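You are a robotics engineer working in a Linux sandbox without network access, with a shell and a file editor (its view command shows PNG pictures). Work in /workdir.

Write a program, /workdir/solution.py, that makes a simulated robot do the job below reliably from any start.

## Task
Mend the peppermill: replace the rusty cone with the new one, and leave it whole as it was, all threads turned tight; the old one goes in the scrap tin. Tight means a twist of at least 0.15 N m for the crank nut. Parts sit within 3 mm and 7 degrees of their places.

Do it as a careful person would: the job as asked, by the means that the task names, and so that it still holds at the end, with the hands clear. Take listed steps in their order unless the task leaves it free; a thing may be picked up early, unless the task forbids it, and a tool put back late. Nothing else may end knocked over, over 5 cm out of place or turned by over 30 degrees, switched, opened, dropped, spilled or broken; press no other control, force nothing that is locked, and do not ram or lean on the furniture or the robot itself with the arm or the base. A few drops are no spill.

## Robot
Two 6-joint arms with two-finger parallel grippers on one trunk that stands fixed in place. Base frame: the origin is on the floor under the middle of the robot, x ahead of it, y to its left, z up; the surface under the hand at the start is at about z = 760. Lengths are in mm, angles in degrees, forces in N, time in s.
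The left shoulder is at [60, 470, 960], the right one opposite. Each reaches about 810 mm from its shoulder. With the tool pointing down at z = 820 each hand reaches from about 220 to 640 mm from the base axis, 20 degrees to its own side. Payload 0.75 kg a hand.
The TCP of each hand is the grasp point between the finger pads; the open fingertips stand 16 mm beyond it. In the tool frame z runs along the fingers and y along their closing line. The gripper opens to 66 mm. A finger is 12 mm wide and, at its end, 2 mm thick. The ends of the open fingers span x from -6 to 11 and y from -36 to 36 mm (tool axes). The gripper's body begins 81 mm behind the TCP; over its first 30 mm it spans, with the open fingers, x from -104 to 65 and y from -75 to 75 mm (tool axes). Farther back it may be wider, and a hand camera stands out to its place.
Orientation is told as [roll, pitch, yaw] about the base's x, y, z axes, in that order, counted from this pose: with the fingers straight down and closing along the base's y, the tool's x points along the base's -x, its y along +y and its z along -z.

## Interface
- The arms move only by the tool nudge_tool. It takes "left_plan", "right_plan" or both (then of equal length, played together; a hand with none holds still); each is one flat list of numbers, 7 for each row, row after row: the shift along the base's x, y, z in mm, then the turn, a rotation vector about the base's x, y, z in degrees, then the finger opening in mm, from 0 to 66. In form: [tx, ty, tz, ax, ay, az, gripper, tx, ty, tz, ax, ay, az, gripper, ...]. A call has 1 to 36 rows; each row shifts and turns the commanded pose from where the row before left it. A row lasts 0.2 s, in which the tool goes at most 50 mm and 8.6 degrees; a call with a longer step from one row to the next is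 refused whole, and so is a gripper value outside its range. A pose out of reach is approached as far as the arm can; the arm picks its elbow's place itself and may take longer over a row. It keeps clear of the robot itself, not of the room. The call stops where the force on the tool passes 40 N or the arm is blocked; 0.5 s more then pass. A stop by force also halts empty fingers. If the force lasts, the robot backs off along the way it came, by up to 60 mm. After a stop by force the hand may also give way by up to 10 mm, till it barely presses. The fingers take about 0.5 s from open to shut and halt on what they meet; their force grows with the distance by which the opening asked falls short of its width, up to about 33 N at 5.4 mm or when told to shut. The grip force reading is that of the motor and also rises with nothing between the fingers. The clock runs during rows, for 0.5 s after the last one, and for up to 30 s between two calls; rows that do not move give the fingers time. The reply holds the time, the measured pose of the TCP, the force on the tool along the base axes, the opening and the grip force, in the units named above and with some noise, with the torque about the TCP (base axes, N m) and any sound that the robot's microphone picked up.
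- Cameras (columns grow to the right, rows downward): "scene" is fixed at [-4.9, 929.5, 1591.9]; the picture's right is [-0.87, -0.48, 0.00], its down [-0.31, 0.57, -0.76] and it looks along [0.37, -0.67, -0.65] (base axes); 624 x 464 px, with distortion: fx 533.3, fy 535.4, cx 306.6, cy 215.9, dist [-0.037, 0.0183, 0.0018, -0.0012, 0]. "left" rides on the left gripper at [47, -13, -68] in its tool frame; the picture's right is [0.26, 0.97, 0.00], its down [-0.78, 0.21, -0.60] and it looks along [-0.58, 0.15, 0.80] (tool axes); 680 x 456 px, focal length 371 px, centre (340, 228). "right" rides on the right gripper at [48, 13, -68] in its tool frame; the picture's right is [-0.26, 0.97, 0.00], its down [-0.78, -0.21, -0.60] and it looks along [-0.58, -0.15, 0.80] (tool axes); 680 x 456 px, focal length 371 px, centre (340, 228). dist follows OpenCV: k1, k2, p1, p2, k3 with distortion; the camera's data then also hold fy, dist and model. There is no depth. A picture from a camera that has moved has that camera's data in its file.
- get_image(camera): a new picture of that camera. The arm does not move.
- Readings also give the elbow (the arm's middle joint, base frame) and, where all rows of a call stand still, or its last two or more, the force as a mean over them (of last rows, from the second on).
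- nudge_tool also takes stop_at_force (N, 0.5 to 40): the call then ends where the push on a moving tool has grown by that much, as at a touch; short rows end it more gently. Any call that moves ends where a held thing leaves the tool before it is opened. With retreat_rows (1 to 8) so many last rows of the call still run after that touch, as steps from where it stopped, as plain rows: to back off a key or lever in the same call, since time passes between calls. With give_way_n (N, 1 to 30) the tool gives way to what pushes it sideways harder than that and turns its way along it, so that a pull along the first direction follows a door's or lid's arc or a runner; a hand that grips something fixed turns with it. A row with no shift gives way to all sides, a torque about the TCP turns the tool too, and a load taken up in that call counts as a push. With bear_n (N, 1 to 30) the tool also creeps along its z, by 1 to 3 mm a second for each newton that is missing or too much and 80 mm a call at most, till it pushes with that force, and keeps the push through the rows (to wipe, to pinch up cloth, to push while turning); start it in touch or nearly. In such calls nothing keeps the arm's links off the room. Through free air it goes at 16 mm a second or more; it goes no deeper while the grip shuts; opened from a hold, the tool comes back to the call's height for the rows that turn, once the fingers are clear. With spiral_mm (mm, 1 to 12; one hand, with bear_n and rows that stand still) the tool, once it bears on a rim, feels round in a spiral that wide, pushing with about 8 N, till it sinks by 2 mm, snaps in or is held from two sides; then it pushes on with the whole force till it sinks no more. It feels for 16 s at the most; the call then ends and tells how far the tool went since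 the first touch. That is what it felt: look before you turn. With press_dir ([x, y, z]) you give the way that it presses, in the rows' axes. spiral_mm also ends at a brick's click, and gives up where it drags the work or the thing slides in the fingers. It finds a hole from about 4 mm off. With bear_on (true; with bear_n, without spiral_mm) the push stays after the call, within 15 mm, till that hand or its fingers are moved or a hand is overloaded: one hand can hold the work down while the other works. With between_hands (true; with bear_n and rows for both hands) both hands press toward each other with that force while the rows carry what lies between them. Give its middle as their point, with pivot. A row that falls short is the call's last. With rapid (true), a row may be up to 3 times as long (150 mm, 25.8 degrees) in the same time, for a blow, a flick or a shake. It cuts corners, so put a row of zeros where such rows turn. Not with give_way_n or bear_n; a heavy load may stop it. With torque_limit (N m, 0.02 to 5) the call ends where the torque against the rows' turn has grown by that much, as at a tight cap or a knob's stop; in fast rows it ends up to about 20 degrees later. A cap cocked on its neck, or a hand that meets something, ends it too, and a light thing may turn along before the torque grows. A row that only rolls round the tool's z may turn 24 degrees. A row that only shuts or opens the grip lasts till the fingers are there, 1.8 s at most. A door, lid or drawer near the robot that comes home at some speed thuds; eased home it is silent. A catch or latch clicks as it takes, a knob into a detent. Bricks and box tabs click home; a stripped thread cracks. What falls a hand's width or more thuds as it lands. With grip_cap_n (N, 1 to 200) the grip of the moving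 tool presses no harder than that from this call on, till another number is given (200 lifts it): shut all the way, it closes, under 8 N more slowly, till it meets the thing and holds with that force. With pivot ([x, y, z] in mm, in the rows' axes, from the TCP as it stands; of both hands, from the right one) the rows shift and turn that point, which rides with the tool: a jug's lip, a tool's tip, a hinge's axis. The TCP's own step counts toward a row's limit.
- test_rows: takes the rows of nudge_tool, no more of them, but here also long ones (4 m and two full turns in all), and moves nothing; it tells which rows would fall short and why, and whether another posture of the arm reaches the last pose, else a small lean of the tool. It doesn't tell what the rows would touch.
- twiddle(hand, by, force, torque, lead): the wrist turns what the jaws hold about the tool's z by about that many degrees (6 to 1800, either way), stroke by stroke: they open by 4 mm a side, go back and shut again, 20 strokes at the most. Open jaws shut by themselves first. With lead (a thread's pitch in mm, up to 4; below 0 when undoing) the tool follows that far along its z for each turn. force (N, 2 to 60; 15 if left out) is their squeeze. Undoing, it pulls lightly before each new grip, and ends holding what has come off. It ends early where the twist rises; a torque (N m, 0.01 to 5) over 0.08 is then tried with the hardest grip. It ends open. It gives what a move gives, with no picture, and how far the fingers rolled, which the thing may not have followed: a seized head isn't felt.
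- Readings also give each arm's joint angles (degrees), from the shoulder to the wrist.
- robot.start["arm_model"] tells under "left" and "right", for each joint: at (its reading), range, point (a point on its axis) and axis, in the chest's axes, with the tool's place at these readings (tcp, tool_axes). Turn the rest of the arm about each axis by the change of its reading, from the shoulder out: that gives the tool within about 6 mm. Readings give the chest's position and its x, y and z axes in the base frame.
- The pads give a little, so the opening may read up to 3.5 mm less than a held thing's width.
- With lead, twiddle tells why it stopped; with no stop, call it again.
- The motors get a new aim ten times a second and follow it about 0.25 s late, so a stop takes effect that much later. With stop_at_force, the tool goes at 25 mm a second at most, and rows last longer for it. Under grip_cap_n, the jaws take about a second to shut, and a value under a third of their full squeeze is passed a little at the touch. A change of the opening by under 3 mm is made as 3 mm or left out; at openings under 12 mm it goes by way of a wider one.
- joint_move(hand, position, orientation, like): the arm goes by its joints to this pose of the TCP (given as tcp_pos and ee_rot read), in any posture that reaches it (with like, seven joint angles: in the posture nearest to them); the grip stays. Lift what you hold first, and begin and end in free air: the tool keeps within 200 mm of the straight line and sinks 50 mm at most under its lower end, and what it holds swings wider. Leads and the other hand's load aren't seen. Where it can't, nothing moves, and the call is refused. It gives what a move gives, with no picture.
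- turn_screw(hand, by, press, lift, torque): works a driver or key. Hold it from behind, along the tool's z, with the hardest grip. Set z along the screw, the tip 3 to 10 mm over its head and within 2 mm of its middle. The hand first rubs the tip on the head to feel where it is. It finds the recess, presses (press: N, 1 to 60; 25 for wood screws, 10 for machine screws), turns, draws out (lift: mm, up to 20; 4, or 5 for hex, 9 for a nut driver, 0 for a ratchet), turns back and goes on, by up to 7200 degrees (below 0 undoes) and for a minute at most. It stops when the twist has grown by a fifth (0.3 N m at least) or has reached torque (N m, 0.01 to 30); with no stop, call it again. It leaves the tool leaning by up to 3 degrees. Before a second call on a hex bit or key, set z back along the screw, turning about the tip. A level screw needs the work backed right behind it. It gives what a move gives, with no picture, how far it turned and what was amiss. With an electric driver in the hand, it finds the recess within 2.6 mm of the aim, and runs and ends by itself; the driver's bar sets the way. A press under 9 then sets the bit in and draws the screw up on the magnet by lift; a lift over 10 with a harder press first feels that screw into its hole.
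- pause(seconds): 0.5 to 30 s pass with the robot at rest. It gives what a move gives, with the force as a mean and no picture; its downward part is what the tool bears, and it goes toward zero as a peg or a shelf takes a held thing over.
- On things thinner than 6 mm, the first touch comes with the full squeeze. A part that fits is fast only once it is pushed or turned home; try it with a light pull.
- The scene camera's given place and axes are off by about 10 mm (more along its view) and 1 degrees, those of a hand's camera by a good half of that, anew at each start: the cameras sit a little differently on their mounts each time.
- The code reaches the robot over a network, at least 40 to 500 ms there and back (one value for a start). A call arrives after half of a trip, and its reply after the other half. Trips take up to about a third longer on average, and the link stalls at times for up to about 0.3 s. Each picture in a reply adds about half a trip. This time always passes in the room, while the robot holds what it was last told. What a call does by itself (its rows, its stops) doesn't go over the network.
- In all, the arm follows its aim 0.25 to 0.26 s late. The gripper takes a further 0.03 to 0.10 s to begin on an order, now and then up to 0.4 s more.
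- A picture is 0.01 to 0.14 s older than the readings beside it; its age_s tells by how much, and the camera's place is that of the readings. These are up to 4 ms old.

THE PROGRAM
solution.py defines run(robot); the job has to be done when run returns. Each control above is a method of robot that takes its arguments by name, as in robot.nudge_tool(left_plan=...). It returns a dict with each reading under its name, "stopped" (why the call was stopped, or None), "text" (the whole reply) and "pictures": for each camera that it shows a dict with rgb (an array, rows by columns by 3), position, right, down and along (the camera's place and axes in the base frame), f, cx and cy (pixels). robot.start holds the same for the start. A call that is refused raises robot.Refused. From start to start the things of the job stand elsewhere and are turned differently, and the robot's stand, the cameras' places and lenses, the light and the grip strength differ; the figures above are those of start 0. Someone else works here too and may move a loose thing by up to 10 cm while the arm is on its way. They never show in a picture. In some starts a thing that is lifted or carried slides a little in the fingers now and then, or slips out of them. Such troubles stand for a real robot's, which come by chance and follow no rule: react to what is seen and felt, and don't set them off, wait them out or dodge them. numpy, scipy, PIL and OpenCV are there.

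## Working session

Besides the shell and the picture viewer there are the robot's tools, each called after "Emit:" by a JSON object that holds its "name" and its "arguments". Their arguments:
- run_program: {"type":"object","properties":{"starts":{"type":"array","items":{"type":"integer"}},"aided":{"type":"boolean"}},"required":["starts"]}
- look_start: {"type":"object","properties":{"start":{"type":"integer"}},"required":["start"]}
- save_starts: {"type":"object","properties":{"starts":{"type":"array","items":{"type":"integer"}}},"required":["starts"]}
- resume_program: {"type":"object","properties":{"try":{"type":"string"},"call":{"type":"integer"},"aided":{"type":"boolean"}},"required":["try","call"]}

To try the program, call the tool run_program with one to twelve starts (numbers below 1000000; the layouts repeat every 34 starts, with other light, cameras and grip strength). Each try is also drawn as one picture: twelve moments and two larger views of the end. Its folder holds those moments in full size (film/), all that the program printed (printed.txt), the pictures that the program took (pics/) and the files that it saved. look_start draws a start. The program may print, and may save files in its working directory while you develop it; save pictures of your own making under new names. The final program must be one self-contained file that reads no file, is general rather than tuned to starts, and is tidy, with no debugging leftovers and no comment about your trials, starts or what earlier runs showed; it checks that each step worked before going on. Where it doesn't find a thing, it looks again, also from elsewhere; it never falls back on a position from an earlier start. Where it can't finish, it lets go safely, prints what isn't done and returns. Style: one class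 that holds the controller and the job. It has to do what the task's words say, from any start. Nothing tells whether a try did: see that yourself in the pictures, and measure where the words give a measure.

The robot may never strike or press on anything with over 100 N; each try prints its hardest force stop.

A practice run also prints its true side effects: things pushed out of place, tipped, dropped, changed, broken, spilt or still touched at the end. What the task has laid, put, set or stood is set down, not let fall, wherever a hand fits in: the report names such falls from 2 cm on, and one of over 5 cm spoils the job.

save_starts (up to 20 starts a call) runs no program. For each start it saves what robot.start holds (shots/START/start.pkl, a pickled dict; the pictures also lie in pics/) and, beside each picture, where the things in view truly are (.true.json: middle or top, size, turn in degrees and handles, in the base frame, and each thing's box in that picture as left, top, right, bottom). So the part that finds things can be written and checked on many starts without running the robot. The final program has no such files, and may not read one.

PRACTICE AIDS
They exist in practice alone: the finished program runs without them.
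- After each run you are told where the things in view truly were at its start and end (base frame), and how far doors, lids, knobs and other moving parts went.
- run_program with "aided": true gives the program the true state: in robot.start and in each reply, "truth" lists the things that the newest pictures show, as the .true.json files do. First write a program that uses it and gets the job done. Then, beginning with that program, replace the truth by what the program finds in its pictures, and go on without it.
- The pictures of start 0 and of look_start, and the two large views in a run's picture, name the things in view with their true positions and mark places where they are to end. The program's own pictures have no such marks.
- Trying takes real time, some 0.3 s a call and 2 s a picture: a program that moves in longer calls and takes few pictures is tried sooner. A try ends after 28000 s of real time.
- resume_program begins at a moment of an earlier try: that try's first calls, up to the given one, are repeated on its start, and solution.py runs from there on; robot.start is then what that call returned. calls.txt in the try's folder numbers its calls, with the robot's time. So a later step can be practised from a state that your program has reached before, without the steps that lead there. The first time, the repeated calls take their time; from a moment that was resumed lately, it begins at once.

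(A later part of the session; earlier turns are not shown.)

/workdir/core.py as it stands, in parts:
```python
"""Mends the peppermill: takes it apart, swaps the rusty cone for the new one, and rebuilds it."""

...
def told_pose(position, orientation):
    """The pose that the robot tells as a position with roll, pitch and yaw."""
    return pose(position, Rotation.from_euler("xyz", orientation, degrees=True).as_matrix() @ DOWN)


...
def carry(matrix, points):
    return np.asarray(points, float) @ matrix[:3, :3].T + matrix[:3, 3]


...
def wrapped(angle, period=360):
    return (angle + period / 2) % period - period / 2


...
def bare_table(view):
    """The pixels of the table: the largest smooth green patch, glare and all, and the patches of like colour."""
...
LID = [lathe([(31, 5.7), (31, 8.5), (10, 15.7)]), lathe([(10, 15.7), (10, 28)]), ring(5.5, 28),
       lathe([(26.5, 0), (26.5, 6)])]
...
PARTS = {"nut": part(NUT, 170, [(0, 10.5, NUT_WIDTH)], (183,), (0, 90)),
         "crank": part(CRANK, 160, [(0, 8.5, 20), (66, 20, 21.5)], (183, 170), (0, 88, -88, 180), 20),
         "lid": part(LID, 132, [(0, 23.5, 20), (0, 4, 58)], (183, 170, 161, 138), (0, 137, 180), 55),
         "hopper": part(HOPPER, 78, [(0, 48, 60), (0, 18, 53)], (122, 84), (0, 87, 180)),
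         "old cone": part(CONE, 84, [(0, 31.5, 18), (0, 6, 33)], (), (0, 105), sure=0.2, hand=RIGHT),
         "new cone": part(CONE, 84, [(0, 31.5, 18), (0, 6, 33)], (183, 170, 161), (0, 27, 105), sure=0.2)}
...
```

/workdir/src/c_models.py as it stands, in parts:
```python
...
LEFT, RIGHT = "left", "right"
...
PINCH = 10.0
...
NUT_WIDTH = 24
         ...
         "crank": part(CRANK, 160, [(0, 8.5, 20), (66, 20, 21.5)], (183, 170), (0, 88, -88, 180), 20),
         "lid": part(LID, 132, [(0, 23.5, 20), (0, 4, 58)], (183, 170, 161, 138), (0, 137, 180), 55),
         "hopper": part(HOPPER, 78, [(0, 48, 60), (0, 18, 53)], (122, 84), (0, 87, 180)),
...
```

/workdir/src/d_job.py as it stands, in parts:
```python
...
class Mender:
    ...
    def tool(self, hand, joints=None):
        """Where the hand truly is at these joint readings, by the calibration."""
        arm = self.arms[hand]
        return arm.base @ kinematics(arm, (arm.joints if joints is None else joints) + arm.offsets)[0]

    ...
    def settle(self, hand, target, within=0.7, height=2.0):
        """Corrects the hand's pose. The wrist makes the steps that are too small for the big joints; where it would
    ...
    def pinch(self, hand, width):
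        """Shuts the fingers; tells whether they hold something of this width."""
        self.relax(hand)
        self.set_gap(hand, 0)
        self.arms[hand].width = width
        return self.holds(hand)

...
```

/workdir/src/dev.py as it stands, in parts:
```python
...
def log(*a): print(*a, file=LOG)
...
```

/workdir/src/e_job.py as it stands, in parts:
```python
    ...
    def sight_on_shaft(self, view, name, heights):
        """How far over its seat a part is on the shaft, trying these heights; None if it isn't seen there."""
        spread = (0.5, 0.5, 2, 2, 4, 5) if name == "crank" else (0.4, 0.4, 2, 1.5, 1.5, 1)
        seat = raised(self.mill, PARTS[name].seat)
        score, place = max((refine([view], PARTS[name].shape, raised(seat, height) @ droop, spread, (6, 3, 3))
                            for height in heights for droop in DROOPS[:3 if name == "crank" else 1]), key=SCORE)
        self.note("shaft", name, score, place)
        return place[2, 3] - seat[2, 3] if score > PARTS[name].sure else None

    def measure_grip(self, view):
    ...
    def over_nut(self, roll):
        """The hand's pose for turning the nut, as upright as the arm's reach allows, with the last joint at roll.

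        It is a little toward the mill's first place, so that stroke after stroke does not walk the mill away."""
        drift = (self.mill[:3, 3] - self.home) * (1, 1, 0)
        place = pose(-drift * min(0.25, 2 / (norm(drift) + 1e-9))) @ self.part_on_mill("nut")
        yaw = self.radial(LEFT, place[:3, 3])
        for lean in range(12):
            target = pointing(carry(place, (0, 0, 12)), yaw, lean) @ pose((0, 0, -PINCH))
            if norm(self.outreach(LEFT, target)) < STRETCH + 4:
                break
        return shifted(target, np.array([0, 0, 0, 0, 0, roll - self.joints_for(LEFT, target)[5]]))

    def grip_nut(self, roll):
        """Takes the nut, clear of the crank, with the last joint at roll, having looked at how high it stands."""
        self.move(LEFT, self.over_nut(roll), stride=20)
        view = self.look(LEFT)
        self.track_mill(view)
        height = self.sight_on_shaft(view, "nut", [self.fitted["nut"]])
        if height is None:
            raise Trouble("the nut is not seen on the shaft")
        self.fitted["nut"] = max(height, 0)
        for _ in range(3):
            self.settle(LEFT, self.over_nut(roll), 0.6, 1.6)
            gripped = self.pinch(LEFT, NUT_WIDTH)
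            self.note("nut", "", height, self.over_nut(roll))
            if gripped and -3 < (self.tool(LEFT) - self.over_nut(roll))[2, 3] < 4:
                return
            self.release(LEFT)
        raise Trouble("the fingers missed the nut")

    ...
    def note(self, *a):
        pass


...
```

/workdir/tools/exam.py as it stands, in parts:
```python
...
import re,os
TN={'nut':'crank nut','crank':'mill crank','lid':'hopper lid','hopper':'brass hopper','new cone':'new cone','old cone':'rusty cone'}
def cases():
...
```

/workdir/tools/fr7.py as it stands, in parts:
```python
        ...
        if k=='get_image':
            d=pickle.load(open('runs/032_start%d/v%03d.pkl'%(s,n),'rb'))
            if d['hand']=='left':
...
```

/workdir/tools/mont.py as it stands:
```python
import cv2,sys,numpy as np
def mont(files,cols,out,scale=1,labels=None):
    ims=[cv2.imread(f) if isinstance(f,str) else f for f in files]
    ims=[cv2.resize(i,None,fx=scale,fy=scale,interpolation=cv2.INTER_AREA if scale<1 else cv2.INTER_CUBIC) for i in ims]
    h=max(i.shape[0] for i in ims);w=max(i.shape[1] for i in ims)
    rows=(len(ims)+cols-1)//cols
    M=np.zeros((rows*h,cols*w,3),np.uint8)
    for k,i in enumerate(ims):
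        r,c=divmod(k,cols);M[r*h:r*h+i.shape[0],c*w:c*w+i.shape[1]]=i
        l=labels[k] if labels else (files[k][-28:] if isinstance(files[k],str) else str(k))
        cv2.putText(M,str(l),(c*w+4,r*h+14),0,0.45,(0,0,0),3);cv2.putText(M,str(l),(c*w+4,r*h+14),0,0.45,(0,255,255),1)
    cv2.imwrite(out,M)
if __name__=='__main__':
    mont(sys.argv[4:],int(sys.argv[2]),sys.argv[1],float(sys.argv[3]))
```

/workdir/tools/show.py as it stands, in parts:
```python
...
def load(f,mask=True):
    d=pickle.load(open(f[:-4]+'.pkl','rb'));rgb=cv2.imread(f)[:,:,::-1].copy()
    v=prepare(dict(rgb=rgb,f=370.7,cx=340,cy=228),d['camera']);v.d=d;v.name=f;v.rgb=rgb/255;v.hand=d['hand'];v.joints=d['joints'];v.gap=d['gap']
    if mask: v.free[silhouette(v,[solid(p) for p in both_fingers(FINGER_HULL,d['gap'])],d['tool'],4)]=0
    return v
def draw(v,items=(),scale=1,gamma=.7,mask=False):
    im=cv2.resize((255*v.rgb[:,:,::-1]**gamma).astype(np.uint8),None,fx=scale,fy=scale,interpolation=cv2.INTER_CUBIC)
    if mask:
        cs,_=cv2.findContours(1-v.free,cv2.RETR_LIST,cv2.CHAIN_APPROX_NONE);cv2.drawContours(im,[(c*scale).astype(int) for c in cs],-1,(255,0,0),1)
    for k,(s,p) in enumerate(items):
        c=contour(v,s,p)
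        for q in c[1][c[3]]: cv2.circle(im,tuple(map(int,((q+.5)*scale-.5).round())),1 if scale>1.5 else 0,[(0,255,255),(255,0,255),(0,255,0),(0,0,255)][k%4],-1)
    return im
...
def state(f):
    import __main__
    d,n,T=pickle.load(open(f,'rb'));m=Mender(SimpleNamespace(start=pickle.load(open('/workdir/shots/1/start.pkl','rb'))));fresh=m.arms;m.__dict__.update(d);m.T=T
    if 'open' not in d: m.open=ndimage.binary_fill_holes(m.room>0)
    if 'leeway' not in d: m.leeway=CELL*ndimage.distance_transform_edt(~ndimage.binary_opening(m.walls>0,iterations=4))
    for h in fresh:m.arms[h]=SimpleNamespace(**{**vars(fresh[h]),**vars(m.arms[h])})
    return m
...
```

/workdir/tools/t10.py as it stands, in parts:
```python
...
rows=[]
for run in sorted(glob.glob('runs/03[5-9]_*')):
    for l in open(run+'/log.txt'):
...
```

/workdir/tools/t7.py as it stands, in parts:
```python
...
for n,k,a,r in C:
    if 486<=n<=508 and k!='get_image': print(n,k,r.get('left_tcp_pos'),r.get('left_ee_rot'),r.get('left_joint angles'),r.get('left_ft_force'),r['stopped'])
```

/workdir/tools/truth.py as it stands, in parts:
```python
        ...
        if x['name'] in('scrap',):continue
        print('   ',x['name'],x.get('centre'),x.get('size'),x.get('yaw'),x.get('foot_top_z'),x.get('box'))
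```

```bash
cd /workdir && sed -n '/#995/,/#1102/p' runs/040_start66/log.txt | cut -c1-130; python3 - <<'E'
import sys; sys.path.insert(0,'tools')
from show import *
for n,k,a,r in pickle.load(open('runs/040_start66/calls.pkl','rb')):
    if 1021<=n<=1056 and k!='get_image':
        T={t['name']:t for t in r.get('truth',[])}
        print(n,r.get('left_tcp_pos'),r['left_joint angles'][6],r.get('left_ft_force'),r['left_moment'][2],r.get('left_finger_gap'),[(T[x]['centre'],T[x]['yaw'],T[x]['tilt']) for x in('peppermill','crank nut') if x in T])
E
python3 - <<'E'
import sys; sys.path.insert(0,'/workdir/tools')
from show import *
m=state('runs/040_start66/state_791.pkl'); ims=[]
for f in (727,758,780,791):
    v=load('runs/040_start66/v%d.png'%f); im=draw(v,[(LID,m.places['lid'])] if f>750 else []); b=bare_table(v); im2=draw(v); im2[b]=im2[b]*.6+(90,0,0); ims+=[im,im2]
mont(ims,4,'v/a.png',.7)
E
```

```text
#995 lowered nut 0.00 err [ 0.1 -0.6  5.5 -0.1 -0.1  0.1] F [-1.1, 0.4, 1.9] gap 21.4
#1000 shaft nut 0.65 [-0.5 -0.1  6.4 -0.3 -0.7  0. ]
#1000 mill  0.56 [-0.8  0.3  0.6  0.1  0.3 -0.5]
#1000 shaft nut 0.64 [-0.6 -0.1  5.8 -0.3 -1.   0. ]
== saved 1000 {'new cone': 0.0, 'hopper': 0.0, 'lid': 0.0, 'crank': 0.0, 'nut': np.float64(5.829382480396362)} 19:56:17
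#1003 mill  0.69 [-1.   0.5  0.1  0.3  0.4  0.1]
#1008 mill  0.73 [-1.5 -0.3 -0.7 -0.2  0.4  0. ]
#1008 shaft nut 0.49 [-0.6  0.3  5.8 -0.1 -0.6 -0. ]
#1011 nut  5.82 err [-0.2 -0.3  2.3  0.1  0.1  0. ] F [4.7, -4.6, 2.3] gap 21.8
#1017 moments 0.00 9 7 11 10 10 13
#1022 mill  0.71 [ 0.3 -0.1 -0.  -0.2  0.4 -0.6]
#1022 shaft nut 0.46 [-0.4  0.3  5.3  0.1  0.3  0. ]
#1026 nut  5.29 err [-0.2 -1.7 -1.3 -0.3 -0.1  0.1] F [4.5, -4.7, 0.5] gap 21.4
#1032 moments 0.00 10 10 9 10 11 13
#1037 mill  0.69 [-0.8 -2.1  0.  -0.1  0.4 -5.5]
#1037 shaft nut 0.48 [-0.3  0.4  4.4 -0.3  0.2  0. ]
#1047 nut  4.36 err [ 0.9 -3.3  0.3 -1.1 -0.   0.1] F [5.9, -6.0, 3.5] gap 21.4
#1053 moments 0.00 17 12 10 14 16 5
#1058 mill  0.36 [-1.8 -5.  -0.2  0.2  0.1 -0.4]
#1058 shaft nut 0.47 [-0.3  0.3  4.1 -0.6  0.7 -0.1]
#1064 nut  4.05 err [-0.5  0.  -0.3  0.2 -0.   0.3] F [4.7, -4.6, 1.6] gap 21.8
#1070 moments 0.00 11 16 13 15 11 13
#1075 mill  0.58 [  0.3   1.1   0.1  -0.1   0.4 -13.6]
#1075 shaft nut 0.44 [-0.5  0.3  2.8  0.1 -0.  -0. ]
#1081 nut  2.85 err [-0.6  0.1 -1.3  0.2  0.2  0.1] F [6.2, -5.5, 1.9] gap 21.4
#1087 moments 0.00 16 17 9 11 15 11
#1092 mill  0.58 [-2.4  1.8  0.2 -0.3  0.4 -1.3]
#1092 shaft nut 0.49 [-0.5  0.1  1.6  0.3  0.1  0. ]
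#1098 nut  1.57 err [-1.   0.4  0.2 -0.1  0.4  0. ] F [-1.0, 1.1, -0.2] gap 21.8
#1116 moments 0.00 7 11 10 11 8 14 13 11 12 13 16 10 17 12 15 5 11 12
#1121 mill  0.60 [-2.   0.5 -0.5  0.1  0.3 -1.4]
#1121 shaft nut 0.46 [-0.5  0.1  1.3  0.  -0.1  0. ]
#1123 nut  1.26 err [-1.   0.  -0.2  0.3  0.2 -0. ] F [5.0, -4.7, 1.8] gap 21.8
#1141 moments 0.00 12 16 17 13 13 12 11 13 10 13 12 8 13 14 12 14 12 15
#1146 mill  0.61 [-1.4  1.2  0.2  0.1  0.3 -0.7]
#1146 shaft nut 0.47 [-0.5  0.   0.5 -0.1 -1.1  0. ]
#1151 nut  0.50 err [-0.7 -0.2 -1.1  0.2 -0.2 -0.2] F [-0.1, -0.1, 0.0] gap 21.4
k in range(count)], pace=24)
                     ^^^^^^^^^^^^^^^^^^^^^^^^^^^^^^^^
  File "solution.py", line 668, in send
    self.take_reply(self.robot.nudge_tool(**{hand + "_plan": sum(rows[first:first + 36], [])}, **options))
                    ~~~~~~~~~~~~~~~~~~~~~^^^^^^^^^^^^^^^^^^^^^^^^^^^^^^^^^^^^^^^^^^^^^^^^^^^^^^^^^^^^^^^^
  File "solution.py", line 1757, in f
    r = getattr(s.r, k)(**a); s.n += 1; s.tr(r)
           ~~~~~~~~~~~~^^
    nap()
    ~~~^^
       ~~~~~~~~~~~~~^^^^^^^^^^^^^^^^^^^^
  File "solution.py", line 1796, in bell
    def bell(*a): raise RuntimeError('WATCHDOG')
                  ^^^^^^^^^^^^^^^^^^^^^^^^^^^^^^
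RuntimeError: WATCHDOG

1021 [439.5, 97.3, 959.0] 129.5 [-1.9, 1.6, -0.4] -0.14 39.7 [([436.0, 96.0, 851.0], -84.0, 0), ([442.0, 96.0, 946.0], -113.0, 0)]
1023 [441.4, 95.4, 958.8] 129.5 [-2.8, 2.4, 0.0] -0.02 39.7 [([436.0, 96.0, 851.0], -84.0, 0), ([442.0, 96.0, 946.0], -113.0, 0)]
1024 [441.2, 97.0, 958.7] 130.0 [11.6, -12.5, 1.3] -0.02 39.7 [([436.0, 96.0, 851.0], -84.0, 0), ([442.0, 96.0, 946.0], -113.0, 0)]
1025 [442.0, 95.9, 958.7] 130.0 [8.0, -6.5, 1.9] 0.01 39.7 [([436.0, 96.0, 851.0], -84.0, 0), ([442.0, 96.0, 946.0], -113.0, 0)]
1026 [440.4, 95.5, 958.4] 130.0 [4.5, -4.7, 0.5] 0.04 21.4 [([436.0, 96.0, 851.0], -85.0, 0), ([442.0, 96.0, 946.0], -113.0, 0)]
1027 [439.0, 96.2, 958.1] 85.6 [-0.4, 0.0, 0.6] 0.1 21.4 [([437.0, 96.0, 852.0], -85.0, 0), ([443.0, 96.0, 946.0], -157.0, 0)]
1028 [438.8, 97.2, 958.3] 40.6 [-4.4, 4.0, 0.0] 0.1 21.4 [([438.0, 96.0, 852.0], -85.0, 0), ([444.0, 95.0, 946.0], 158.0, 0)]
1029 [440.2, 98.3, 958.1] -4.4 [0.4, -0.7, 1.2] 0.09 21.4 [([438.0, 95.0, 852.0], -86.0, 1), ([444.0, 95.0, 946.0], 113.0, 1)]
1030 [442.9, 98.4, 957.9] -49.3 [4.1, -1.4, 0.5] 0.1 21.4 [([440.0, 94.0, 852.0], -87.0, 0), ([445.0, 94.0, 946.0], 68.0, 0)]
1031 [444.0, 97.7, 957.9] -94.4 [1.4, -1.6, 0.1] 0.11 21.4 [([439.0, 93.0, 852.0], -89.0, 0), ([444.0, 94.0, 946.0], 23.0, 0)]
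1032 [442.4, 96.7, 957.5] -139.4 [-3.0, 2.2, -0.3] 0.13 21.4 [([436.0, 94.0, 852.0], -90.0, 0), ([442.0, 94.0, 945.0], -22.0, 0)]
1033 [442.5, 96.7, 957.4] -139.6 [-3.8, 4.4, -0.5] 0.0 21.4 [([436.0, 95.0, 852.0], -90.0, 0), ([442.0, 95.0, 945.0], -22.0, 0)]
1034 [442.9, 96.2, 957.4] -139.6 [3.1, -3.5, 0.2] -0.03 40.3 [([436.0, 94.0, 851.0], -90.0, 0), ([442.0, 94.0, 945.0], -22.0, 0)]
1035 [440.8, 97.5, 959.5] 122.3 [-6.2, 5.9, -3.7] -0.08 40.3 [([436.0, 94.0, 851.0], -90.0, 0), ([442.0, 94.0, 945.0], -22.0, 0)]
1036 [441.8, 96.3, 961.9] 129.6 [5.2, -4.2, 0.5] -0.11 40.3 [([436.0, 94.0, 851.0], -90.0, 0), ([442.0, 94.0, 945.0], -22.0, 0)]
1038 [441.7, 95.6, 957.0] 129.7 [-2.5, 1.7, 1.1] 0.02 40.3 [([436.0, 94.0, 851.0], -90.0, 0), ([442.0, 94.0, 945.0], -22.0, 0)]
1039 [441.5, 95.1, 957.1] 129.7 [3.0, -2.2, -0.4] -0.01 40.3 [([436.0, 94.0, 851.0], -90.0, 0), ([442.0, 94.0, 945.0], -22.0, 0)]
1040 [440.0, 96.4, 957.2] 129.7 [-6.8, 5.8, -2.3] 0.02 40.3 [([436.0, 94.0, 851.0], -90.0, 0), ([442.0, 94.0, 945.0], -22.0, 0)]
1041 [441.8, 95.3, 958.9] 129.7 [-1.0, 0.7, -1.5] -0.02 40.3 [([436.0, 94.0, 851.0], -90.0, 0), ([442.0, 94.0, 945.0], -22.0, 0)]
1042 [441.7, 94.5, 959.3] 129.7 [-4.4, 3.5, -2.3] 0.05 40.3 [([436.0, 94.0, 851.0], -90.0, 0), ([442.0, 94.0, 945.0], -22.0, 0)]
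1043 [441.4, 94.6, 959.4] 129.7 [-0.7, 0.8, -0.9] 0.03 40.3 [([436.0, 94.0, 851.0], -90.0, 0), ([442.0, 94.0, 945.0], -22.0, 0)]
1044 [442.4, 95.0, 959.3] 129.7 [0.9, -1.1, 0.2] -0.02 40.3 [([436.0, 94.0, 851.0], -90.0, 0), ([442.0, 94.0, 945.0], -22.0, 0)]
1045 [442.4, 93.9, 959.2] 129.7 [5.5, -4.4, 1.3] 0.04 40.3 [([436.0, 94.0, 851.0], -90.0, 0), ([442.0, 94.0, 945.0], -22.0, 0)]
1046 [442.5, 93.5, 959.2] 129.7 [-2.2, 1.3, -1.0] 0.04 40.3 [([436.0, 94.0, 851.0], -90.0, 0), ([442.0, 94.0, 945.0], -22.0, 0)]
1047 [441.7, 92.5, 959.3] 129.7 [5.9, -6.0, 3.5] 0.02 21.4 [([437.0, 94.0, 852.0], -90.0, 0), ([444.0, 94.0, 945.0], -21.0, 0)]
1048 [441.6, 94.2, 958.7] 85.3 [5.9, -4.6, 4.5] 0.17 21.4 [([440.0, 95.0, 851.0], -92.0, 0), ([446.0, 95.0, 945.0], -65.0, 0)]
1049 [442.3, 95.4, 958.6] 40.5 [-3.2, 2.7, -0.8] 0.12 21.4 [([442.0, 94.0, 851.0], -94.0, 0), ([448.0, 94.0, 945.0], -110.0, 0)]
1050 [443.9, 97.2, 958.4] -4.7 [1.0, 0.7, 2.7] 0.1 21.4 [([442.0, 93.0, 852.0], -94.0, 0), ([448.0, 92.0, 945.0], -155.0, 0)]
1051 [447.0, 96.7, 958.7] -49.8 [5.8, -4.1, 2.0] 0.14 21.4 [([444.0, 91.0, 852.0], -96.0, 0), ([449.0, 91.0, 945.0], 160.0, 0)]
1052 [447.5, 96.2, 959.1] -94.5 [2.7, -1.8, 0.2] 0.16 21.4 [([443.0, 91.0, 852.0], -96.0, 1), ([447.0, 91.0, 945.0], 115.0, 1)]
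1053 [443.0, 91.2, 959.3] -139.5 [6.9, -7.2, 1.9] 0.05 21.4 [([436.0, 89.0, 852.0], -102.0, 1), ([441.0, 89.0, 945.0], 69.0, 1)]
1054 [442.4, 91.3, 958.4] -139.7 [-8.6, 8.2, -0.2] -0.09 21.4 [([435.0, 90.0, 851.0], -102.0, 0), ([441.0, 89.0, 944.0], 69.0, 0)]
1055 [443.5, 89.2, 958.2] -139.7 [6.2, -6.6, 1.7] 0.04 39.4 [([435.0, 90.0, 851.0], -102.0, 0), ([441.0, 89.0, 944.0], 69.0, 0)]
1056 [440.4, 96.4, 954.3] 122.3 [3.3, -2.5, -0.5] -0.1 39.4 [([435.0, 90.0, 851.0], -102.0, 0), ([441.0, 89.0, 944.0], 69.0, 0)]
```

View /workdir/v/a.png

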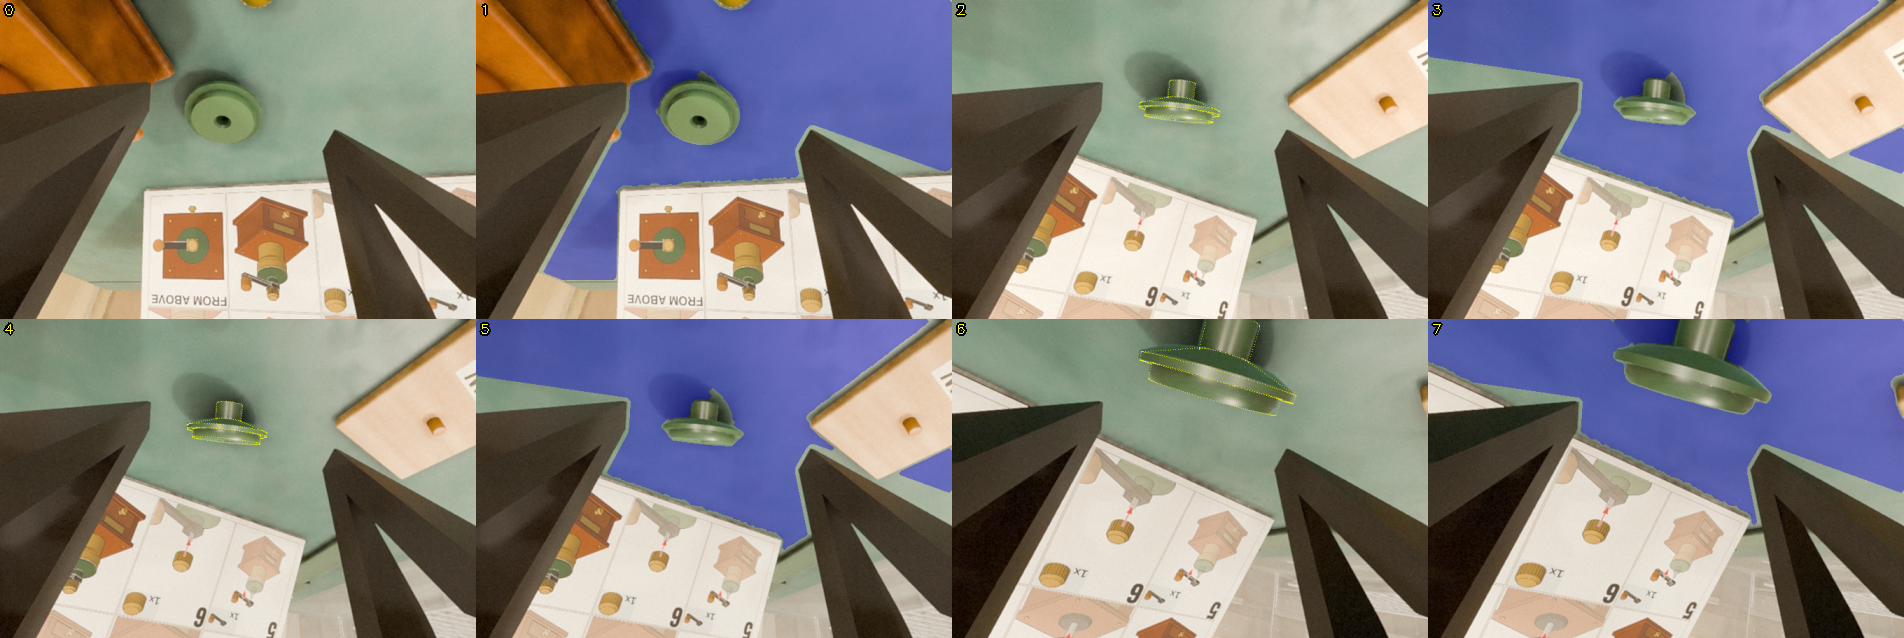

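```bash
cd /workdir && awk '{n=substr($1,2)+0} n>=1022&&n<=1047' runs/040_start66/settle.txt | cut -c1-120; cat > tools/t11.py <<'E'
from show import *
import re,collections
N={'nut':'crank nut','crank':'mill crank','lid':'hopper lid','hopper':'brass hopper','new cone':'new cone','old cone':'rusty cone'}
R=collections.defaultdict(list)
for run in sorted(glob.glob('runs/03[4-9]_*')+glob.glob('runs/04*')):
    C={n:r for n,k,a,r in pickle.load(open(run+'/calls.pkl','rb'))}; seen=set()
    for l in open(run+'/log.txt'):
        g=re.match(r'#(\d+) shaft ([a-z ]+) ([\d.]+) \[(.*)\]',l)
        if not g or (g[1] in seen) or int(g[1]) not in C: continue
        seen.add(g[1]); T={t['name']:t for t in C[int(g[1])].get('truth',[])}; t=T.get(N[g[2]])
        on=t is not None and 'peppermill' in T and norm(np.subtract(t['centre'],T['peppermill']['centre'])[:2])<(45 if g[2]=='crank' else 12) and t['foot_top_z'][0]>755+PARTS[g[2]].seat
        R[g[2],on].append((float(g[3]),float(g[4].split()[2]),run[5:]+'#'+g[1]))
for k in sorted(R):
    r=sorted(R[k],reverse=not k[1]); print(k,len(r),'z %.1f..%.1f'%(min(x[1] for x in r),max(x[1] for x in r)),r[:4])
E
python3 tools/t11.py
```

```text
#1022 0 [ 1.2 -0.1  0.7  0.1 -0.1  0.2] [0.0, -0.07, -0.02, 0.0, -0.06, -0.0]
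#1023 1 [-0.8  1.8  0.9  0.2  0.1  0.3] [0.0, -0.07, -0.02, 0.0, -0.06, -0.0]
#1024 2 [-0.5  0.2  1.   0.1  0.2 -0.2] [0.0, -0.07, -0.02, 0.0, -0.06, -0.0]
#1037 0 [-1.  -0.5 -3.1  0.4  0.3  0.1] [0.0, -0.07, -0.02, 0.0, -0.06, -0.0]
#1038 1 [-0.9  0.2  1.9  0.2 -0.1 -0.1] [0.0, -0.07, -0.02, 0.0, -0.06, -0.0]
#1039 2 [-0.7  0.6  1.8  0.4 -0.2 -0.1] [0.0, -0.07, -0.02, 0.0, -0.06, -0.0]
#1040 3 [ 0.8 -0.6  1.7 -0.  -0.7 -0.1] [0.0, -0.07, -0.02, 0.0, -0.26, -0.0]
#1041 4 [-1.   0.5 -0.   0.3 -0.1 -0.1] [0.0, -0.07, -0.02, 0.0, -0.26, -0.0]
#1042 5 [-0.9  1.3 -0.4  0.6 -0.1 -0.1] [0.0, -0.07, -0.02, 0.0, -0.26, -0.0]
#1043 6 [-0.6  1.2 -0.5  0.6 -0.2 -0.1] [0.0, -0.07, -0.02, 0.0, -0.26, -0.0]
#1044 7 [-1.6  0.8 -0.4  0.5  0.1 -0.1] [0.0, -0.07, -0.02, 0.0, -0.26, -0.0]
('crank', False) 60 z -1.6..26.5 [(0.6, -0.4, '035_start18#529'), (0.57, 1.9, '040_start44#638'), (0.57, 0.6, '038_start4#603'), (0.56, 0.3, '040_start41#724')]
('hopper', np.False_) 37 z 8.7..104.6 [(0.09, 104.2, '040_start43#918'), (0.09, 103.5, '040_start43#781'), (0.09, 93.6, '039_start36#683'), (0.09, 92.4, '039_start39#503')]
('hopper', True) 34 z -1.9..0.4 [(0.5, -0.7, '039_start63#437'), (0.52, -1.2, '038_start32#489'), (0.56, -1.8, '035_start19#472'), (0.57, 0.0, '040_start66#499')]
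('lid', np.False_) 3 z -3.7..-2.9 [(0.35, -3.6, '039_start61#441'), (0.32, -3.7, '040_start61#442'), (0.29, -2.9, '040_start66#832')]
('lid', True) 32 z -0.9..1.1 [(0.45, -0.8, '039_start63#468'), (0.46, -0.9, '034_start9#539'), (0.46, -0.3, '037_start30#529'), (0.47, -0.8, '035_start23#447')]
('new cone', np.False_) 11 z 8.1..101.9 [(0.1, 92.9, '037_start28#510'), (0.1, 91.3, '037_start28#764'), (0.1, 90.5, '037_start28#637'), (0.09, 101.9, '037_start28#723')]
('new cone', True) 38 z 1.1..5.4 [(0.2, 2.5, '039_start63#404'), (0.24, 3.4, '035_start18#410'), (0.24, 3.8, '040_start61#389'), (0.26, 1.5, '039_start63#410')]
('nut', True) 804 z -1.2..7.0 [(0.36, 1.7, '035_start20#686'), (0.37, -0.1, '035_start23#671'), (0.37, 1.9, '034_start9#706'), (0.37, 2.0, '038_start33#712')]
```

```bash
cd /workdir && cat > tools/t12.py <<'E'
from show import *
import re
rows=[]
for run in sorted(glob.glob('runs/03[5-9]_*')+glob.glob('runs/04*')):
    CC=pickle.load(open(run+'/calls.pkl','rb')); C={n:r for n,k,a,r in CC}; home=None
    def tr(n,name):
        for k in range(n,n-8,-1):
            for t in C.get(k,{}).get('truth',[]):
                if t['name']==name: return t
    L=[l for l in open(run+'/log.txt')]
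    for i,l in enumerate(L):
        g=re.match(r'#(\d+) nut  ([-\d.]+) err \[(.*?)\]',l)
        if not g: continue
        n=int(g[1]); err=np.array(g[3].split(),float)
        e=n
        while e+1 in C and C[e+1].get('left_finger_gap',99)<26: e+=1
        if e not in C or 'left_joint angles' not in C[e]: continue
        roll=C[e]['left_joint angles'][6]-C[n]['left_joint angles'][6]
        if abs(roll)<200: continue
        a,b=tr(n-1,'peppermill'),tr(e+1,'peppermill')
        if not a or not b: continue
        v=max(k for k in range(n-14,n) if k in C and 'left_tcp_pos' not in C[k]); d=pickle.load(open(run+'/v%03d.pkl'%v,'rb'))
        if home is None: home=d['mill'][:3,3]
        drift=(d['mill'][:3,3]-home)*(1,1,0); sh=-drift*min(.25,2/(norm(drift)+1e-9))
        X=told_pose(C[n]['left_tcp_pos'],C[n]['left_ee_rot'])[:3,0]
        rows.append((np.sign(roll),(err[:3]+sh)@X,err[:3]@X,sh@X,err[2],wrapped(b['yaw']-a['yaw']),*np.subtract(b['centre'],a['centre'])[:2],C[n]['left_ft_force'][2]))
R=np.array(rows); pickle.dump(R,open('/tmp/strokes.pkl','wb'))
for s in (1,-1):
    r=R[R[:,0]==s]; print('dir',s,len(r),'mean ex %.2f err %.2f shift %.2f'%tuple(r[:,1:4].mean(0)),'sd',r[:,1:4].std(0))
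    for lo,hi in((-9,-2),(-2,-1.2),(-1.2,-.5),(-.5,.5),(.5,1.2),(1.2,2),(2,9)):
        q=r[(r[:,1]>=lo)&(r[:,1]<hi)]
        if len(q): print('  ex',lo,hi,len(q),'dyaw %.2f max %d'%(q[:,5].mean(),abs(q[:,5]).max()),'move',q[:,6:8].mean(0))
    for lo,hi in((-9,-1),(-1,0),(0,1),(1,9)):
        q=r[(r[:,4]>=lo)&(r[:,4]<hi)]; print('  ez',lo,hi,len(q),'dyaw %.2f'%q[:,5].mean())
E
python3 tools/t12.py
```

```text
Traceback (most recent call last):
  File "/workdir/tools/t12.py", line 22, in <module>
    v=max(k for k in range(n-14,n) if k in C and 'left_tcp_pos' not in C[k]); d=pickle.load(open(run+'/v%03d.pkl'%v,'rb'))
ValueError: max() iterable argument is empty
```

```bash
cd /workdir && sed -i 's/range(n-14,n) if k in C/range(n-60,n) if k in C/' tools/t12.py && python3 tools/t12.py
```

```text
dir 1 353 mean ex 0.27 err 0.10 shift 0.17 sd [0.56 0.53 0.22]
  ex -2 -1.2 1 dyaw 2.00 max 2 move [-2.  3.]
  ex -1.2 -0.5 23 dyaw 0.35 max 2 move [-0.52  0.74]
  ex -0.5 0.5 216 dyaw 0.14 max 2 move [-0.1  0.2]
  ex 0.5 1.2 96 dyaw 0.17 max 2 move [0.01 0.02]
  ex 1.2 2 16 dyaw 0.31 max 1 move [ 0.31 -0.19]
  ex 2 9 1 dyaw 0.00 max 0 move [ 0. -1.]
  ez -9 -1 57 dyaw 0.32
  ez -1 0 95 dyaw 0.17
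  ez 0 1 120 dyaw 0.13
  ez 1 9 81 dyaw 0.14
dir -1 185 mean ex 0.64 err 0.02 shift 0.62 sd [0.8  0.62 0.57]
  ex -1.2 -0.5 13 dyaw -0.85 max 3 move [-0.38  1.  ]
  ex -0.5 0.5 71 dyaw -0.30 max 2 move [-0.01  0.32]
  ex 0.5 1.2 63 dyaw -0.40 max 2 move [0.13 0.16]
  ex 1.2 2 29 dyaw -0.86 max 4 move [ 0.41 -0.03]
  ex 2 9 9 dyaw -3.89 max 12 move [ 1.   -0.44]
  ez -9 -1 35 dyaw -0.74
  ez -1 0 54 dyaw -0.63
  ez 0 1 59 dyaw -0.68
  ez 1 9 37 dyaw -0.46
```

```bash
cd /workdir && python3 - <<'E'
def sub(f,a,b):
    s=open(f).read(); assert s.count(a)==1,(f,a,s.count(a)); open(f,'w').write(s.replace(a,b))
D,E,C='src/d_job.py','src/e_job.py','src/c_models.py'
sub(E,'min(0.25, 2 / (norm(drift) + 1e-9))','min(0.1, 1 / (norm(drift) + 1e-9))')
sub(E,'''        for _ in range(3):
            self.settle(LEFT, self.over_nut(roll), 0.6, 1.6)
            gripped = self.pinch(LEFT, NUT_WIDTH)
            self.note("nut", "", height, self.over_nut(roll))
            if gripped and -3 < (self.tool(LEFT) - self.over_nut(roll))[2, 3] < 4:
                return
''','''        for within in (1.1, 1.2, 1.4, 1.7, 2.5):
            self.settle(LEFT, self.over_nut(roll), 0.6, 1.6)
            gripped = self.pinch(LEFT, NUT_WIDTH)
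            self.note("nut", "", height, self.over_nut(roll))
            off = carry(inv(self.over_nut(roll)) @ self.tool(LEFT), (0, 0, PINCH))
            if gripped and abs(off[0]) < within and -4 < off[2] - PINCH < 3:
                return
''')
sub(E,'''        """Takes the nut, clear of the crank, with the last joint at roll, having looked at how high it stands."""''',
'''        """Takes the nut, clear of the crank, with the last joint at roll, having looked at how high it stands.

        A grip beside the nut's axis would swing the mill round, and is taken anew."""''')
sub(E,'''        """How far over its seat a part is on the shaft, trying these heights; None if it isn't seen there."""''',
'''        """How far over its seat a part is on the shaft, trying these heights; None if it isn't seen there.

        A fit below the seat counts less, for there it follows the edges of the part beneath."""''')
sub(E,'''        return place[2, 3] - seat[2, 3] if score > PARTS[name].sure else None
''','''        height = place[2, 3] - seat[2, 3]
        return height if score / (1 + min(height + 1, 0) ** 2 / 2) > 0.85 * PARTS[name].sure else None
''')
sub(C,'(0, 137, 180), 55)','(0, 137, 180), 55, 0.23)')
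E
sed -i 's/>755+PARTS/>(740 if g[2]=="crank" else 755)+PARTS/' tools/t11.py; python3 tools/t11.py | head -2
python3 tools/mont.py v/a.png 3 1 runs/040_start61/film/11*.png runs/040_start42/film/11*.png $(ls runs/040_start42/v*.png | tail -2) runs/040_start61/v4[67]*.png 2>&1; ls runs/040_start61/v4[5-8]*.png | tr '\n' ' '
```

```text
('crank', np.False_) 30 z -1.6..26.5 [(0.14, 10.7, '038_start10#506'), (0.11, -0.4, '038_start32#959'), (0.11, -1.0, '038_start32#589'), (0.11, -1.5, '038_start32#861')]
('crank', True) 30 z -0.4..2.8 [(0.38, 1.1, '035_start23#475'), (0.41, 0.7, '035_start20#517'), (0.41, 1.0, '035_start19#534'), (0.41, 1.5, '039_start62#603')]
runs/040_start61/v450.png runs/040_start61/v459.png runs/040_start61/v469.png runs/040_start61/v472.png runs/040_start61/v474.png runs/040_start61/v476.png runs/040_start61/v478.png runs/040_start61/v480.png runs/040_start61/v482.png runs/040_start61/v484.png runs/040_start61/v486.png runs/040_start61/v488.png 
```

View /workdir/v/a.png

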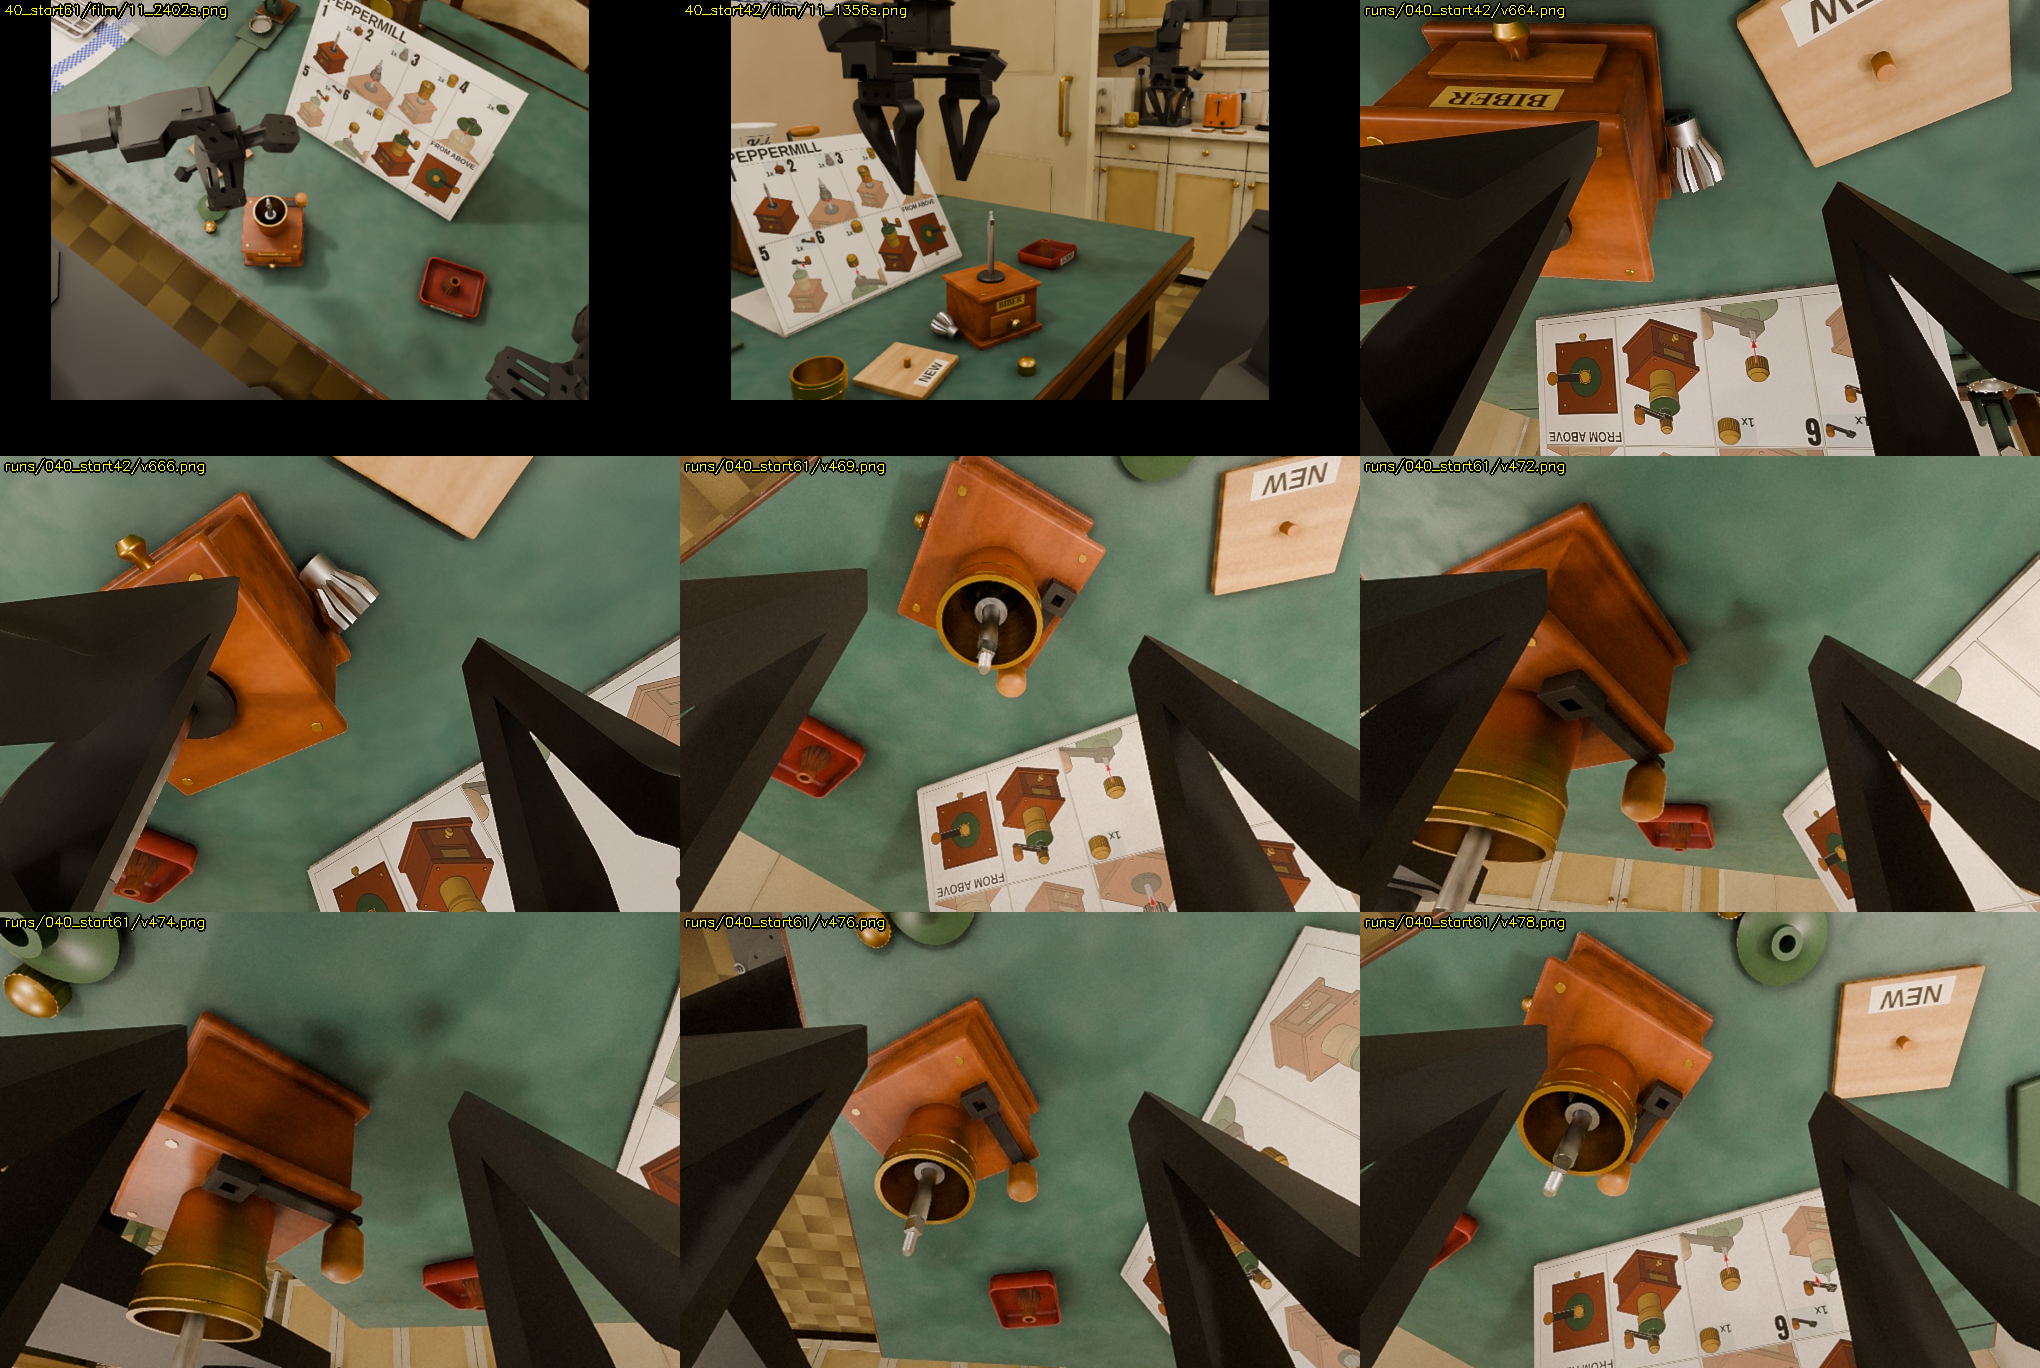

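```bash
cd /workdir && cat tools/slips.py; python3 tools/slips.py 2>&1 | cut -c1-190 | tail -24
```

```text
import pickle,numpy as np,sys,glob
for d in sorted(glob.glob('runs/0[3-9][0-9]_start*')):
    try: c=pickle.load(open(d+'/calls.pkl','rb'))
    except Exception: continue
    for i,(n,k,a,r) in enumerate(c):
        if r.get('stopped') and 'left the tool' in r['stopped']:
            h='left' if 'left_plan' in a else 'right'; R=np.reshape(a[h+'_plan'],(-1,7)); row=int(r['stopped'].split('row ')[1].split()[0])
            j=i
            while not(c[j][3].get(h+'_finger_gap',0)>3 and c[j][2].get(h+'_plan',[1])[-1]>0): j-=1
            close=c[j+1][3]
            print(d[5:],n,'row',row,'/',len(R),'t since pinch %.1f'%(r['t']-close['t']),'moved',(np.array(r[h+'_tcp_pos'])-close[h+'_tcp_pos']).round(0),'speed',np.linalg.norm(R[max(row-3,0):row,:3],axis=1).round(0),'gap',close[h+'_finger_gap'])
030_start3 390 row 1 / 1 t since pinch 28.1 moved [-3.  4. -9.] speed [0.] gap 22.9
032_start10 890 row 6 / 35 t since pinch 5.0 moved [ -2.   3. 152.] speed [27. 27. 26.] gap 17.9
035_start18 367 row 4 / 18 t since pinch 4.5 moved [ -1.   0. 102.] speed [27. 27. 27.] gap 17.0
035_start18 460 row 5 / 5 t since pinch 2.5 moved [-0. -1. 16.] speed [6. 0. 0.] gap 18.6
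037_start27 545 row 6 / 20 t since pinch 4.6 moved [ -9.   6. 170.] speed [27. 27. 27.] gap 21.4
037_start28 368 row 6 / 19 t since pinch 5.1 moved [ -3.   2. 155.] speed [27. 27. 26.] gap 17.0
037_start30 449 row 3 / 6 t since pinch 0.0 moved [0. 0. 0.] speed [12. 35. 35.] gap 0.0
038_start22 235 row 22 / 24 t since pinch 11.1 moved [ -29.  162. -128.] speed [20. 20. 20.] gap 19.3
038_start22 447 row 7 / 11 t since pinch 4.9 moved [ 150. -125.   42.] speed [33. 34. 33.] gap 17.0
038_start31 270 row 5 / 32 t since pinch 5.1 moved [ -1.   1. 112.] speed [27. 15. 27.] gap 59.1
038_start33 204 row 17 / 20 t since pinch 7.9 moved [-128.   60. -112.] speed [19. 19. 19.] gap 21.4
039_start39 658 row 5 / 5 t since pinch 2.3 moved [-1.  1. 17.] speed [6. 0. 0.] gap 21.7
039_start63 482 row 5 / 5 t since pinch 2.4 moved [-3.  3. 16.] speed [7. 0. 0.] gap 19.3
040_start35 299 row 5 / 14 t since pinch 4.7 moved [ 45. -44.  48.] speed [26. 25. 25.] gap 18.2
040_start66 663 row 4 / 36 t since pinch 5.2 moved [ -4.   0. 108.] speed [26. 26. 26.] gap 59.5
```

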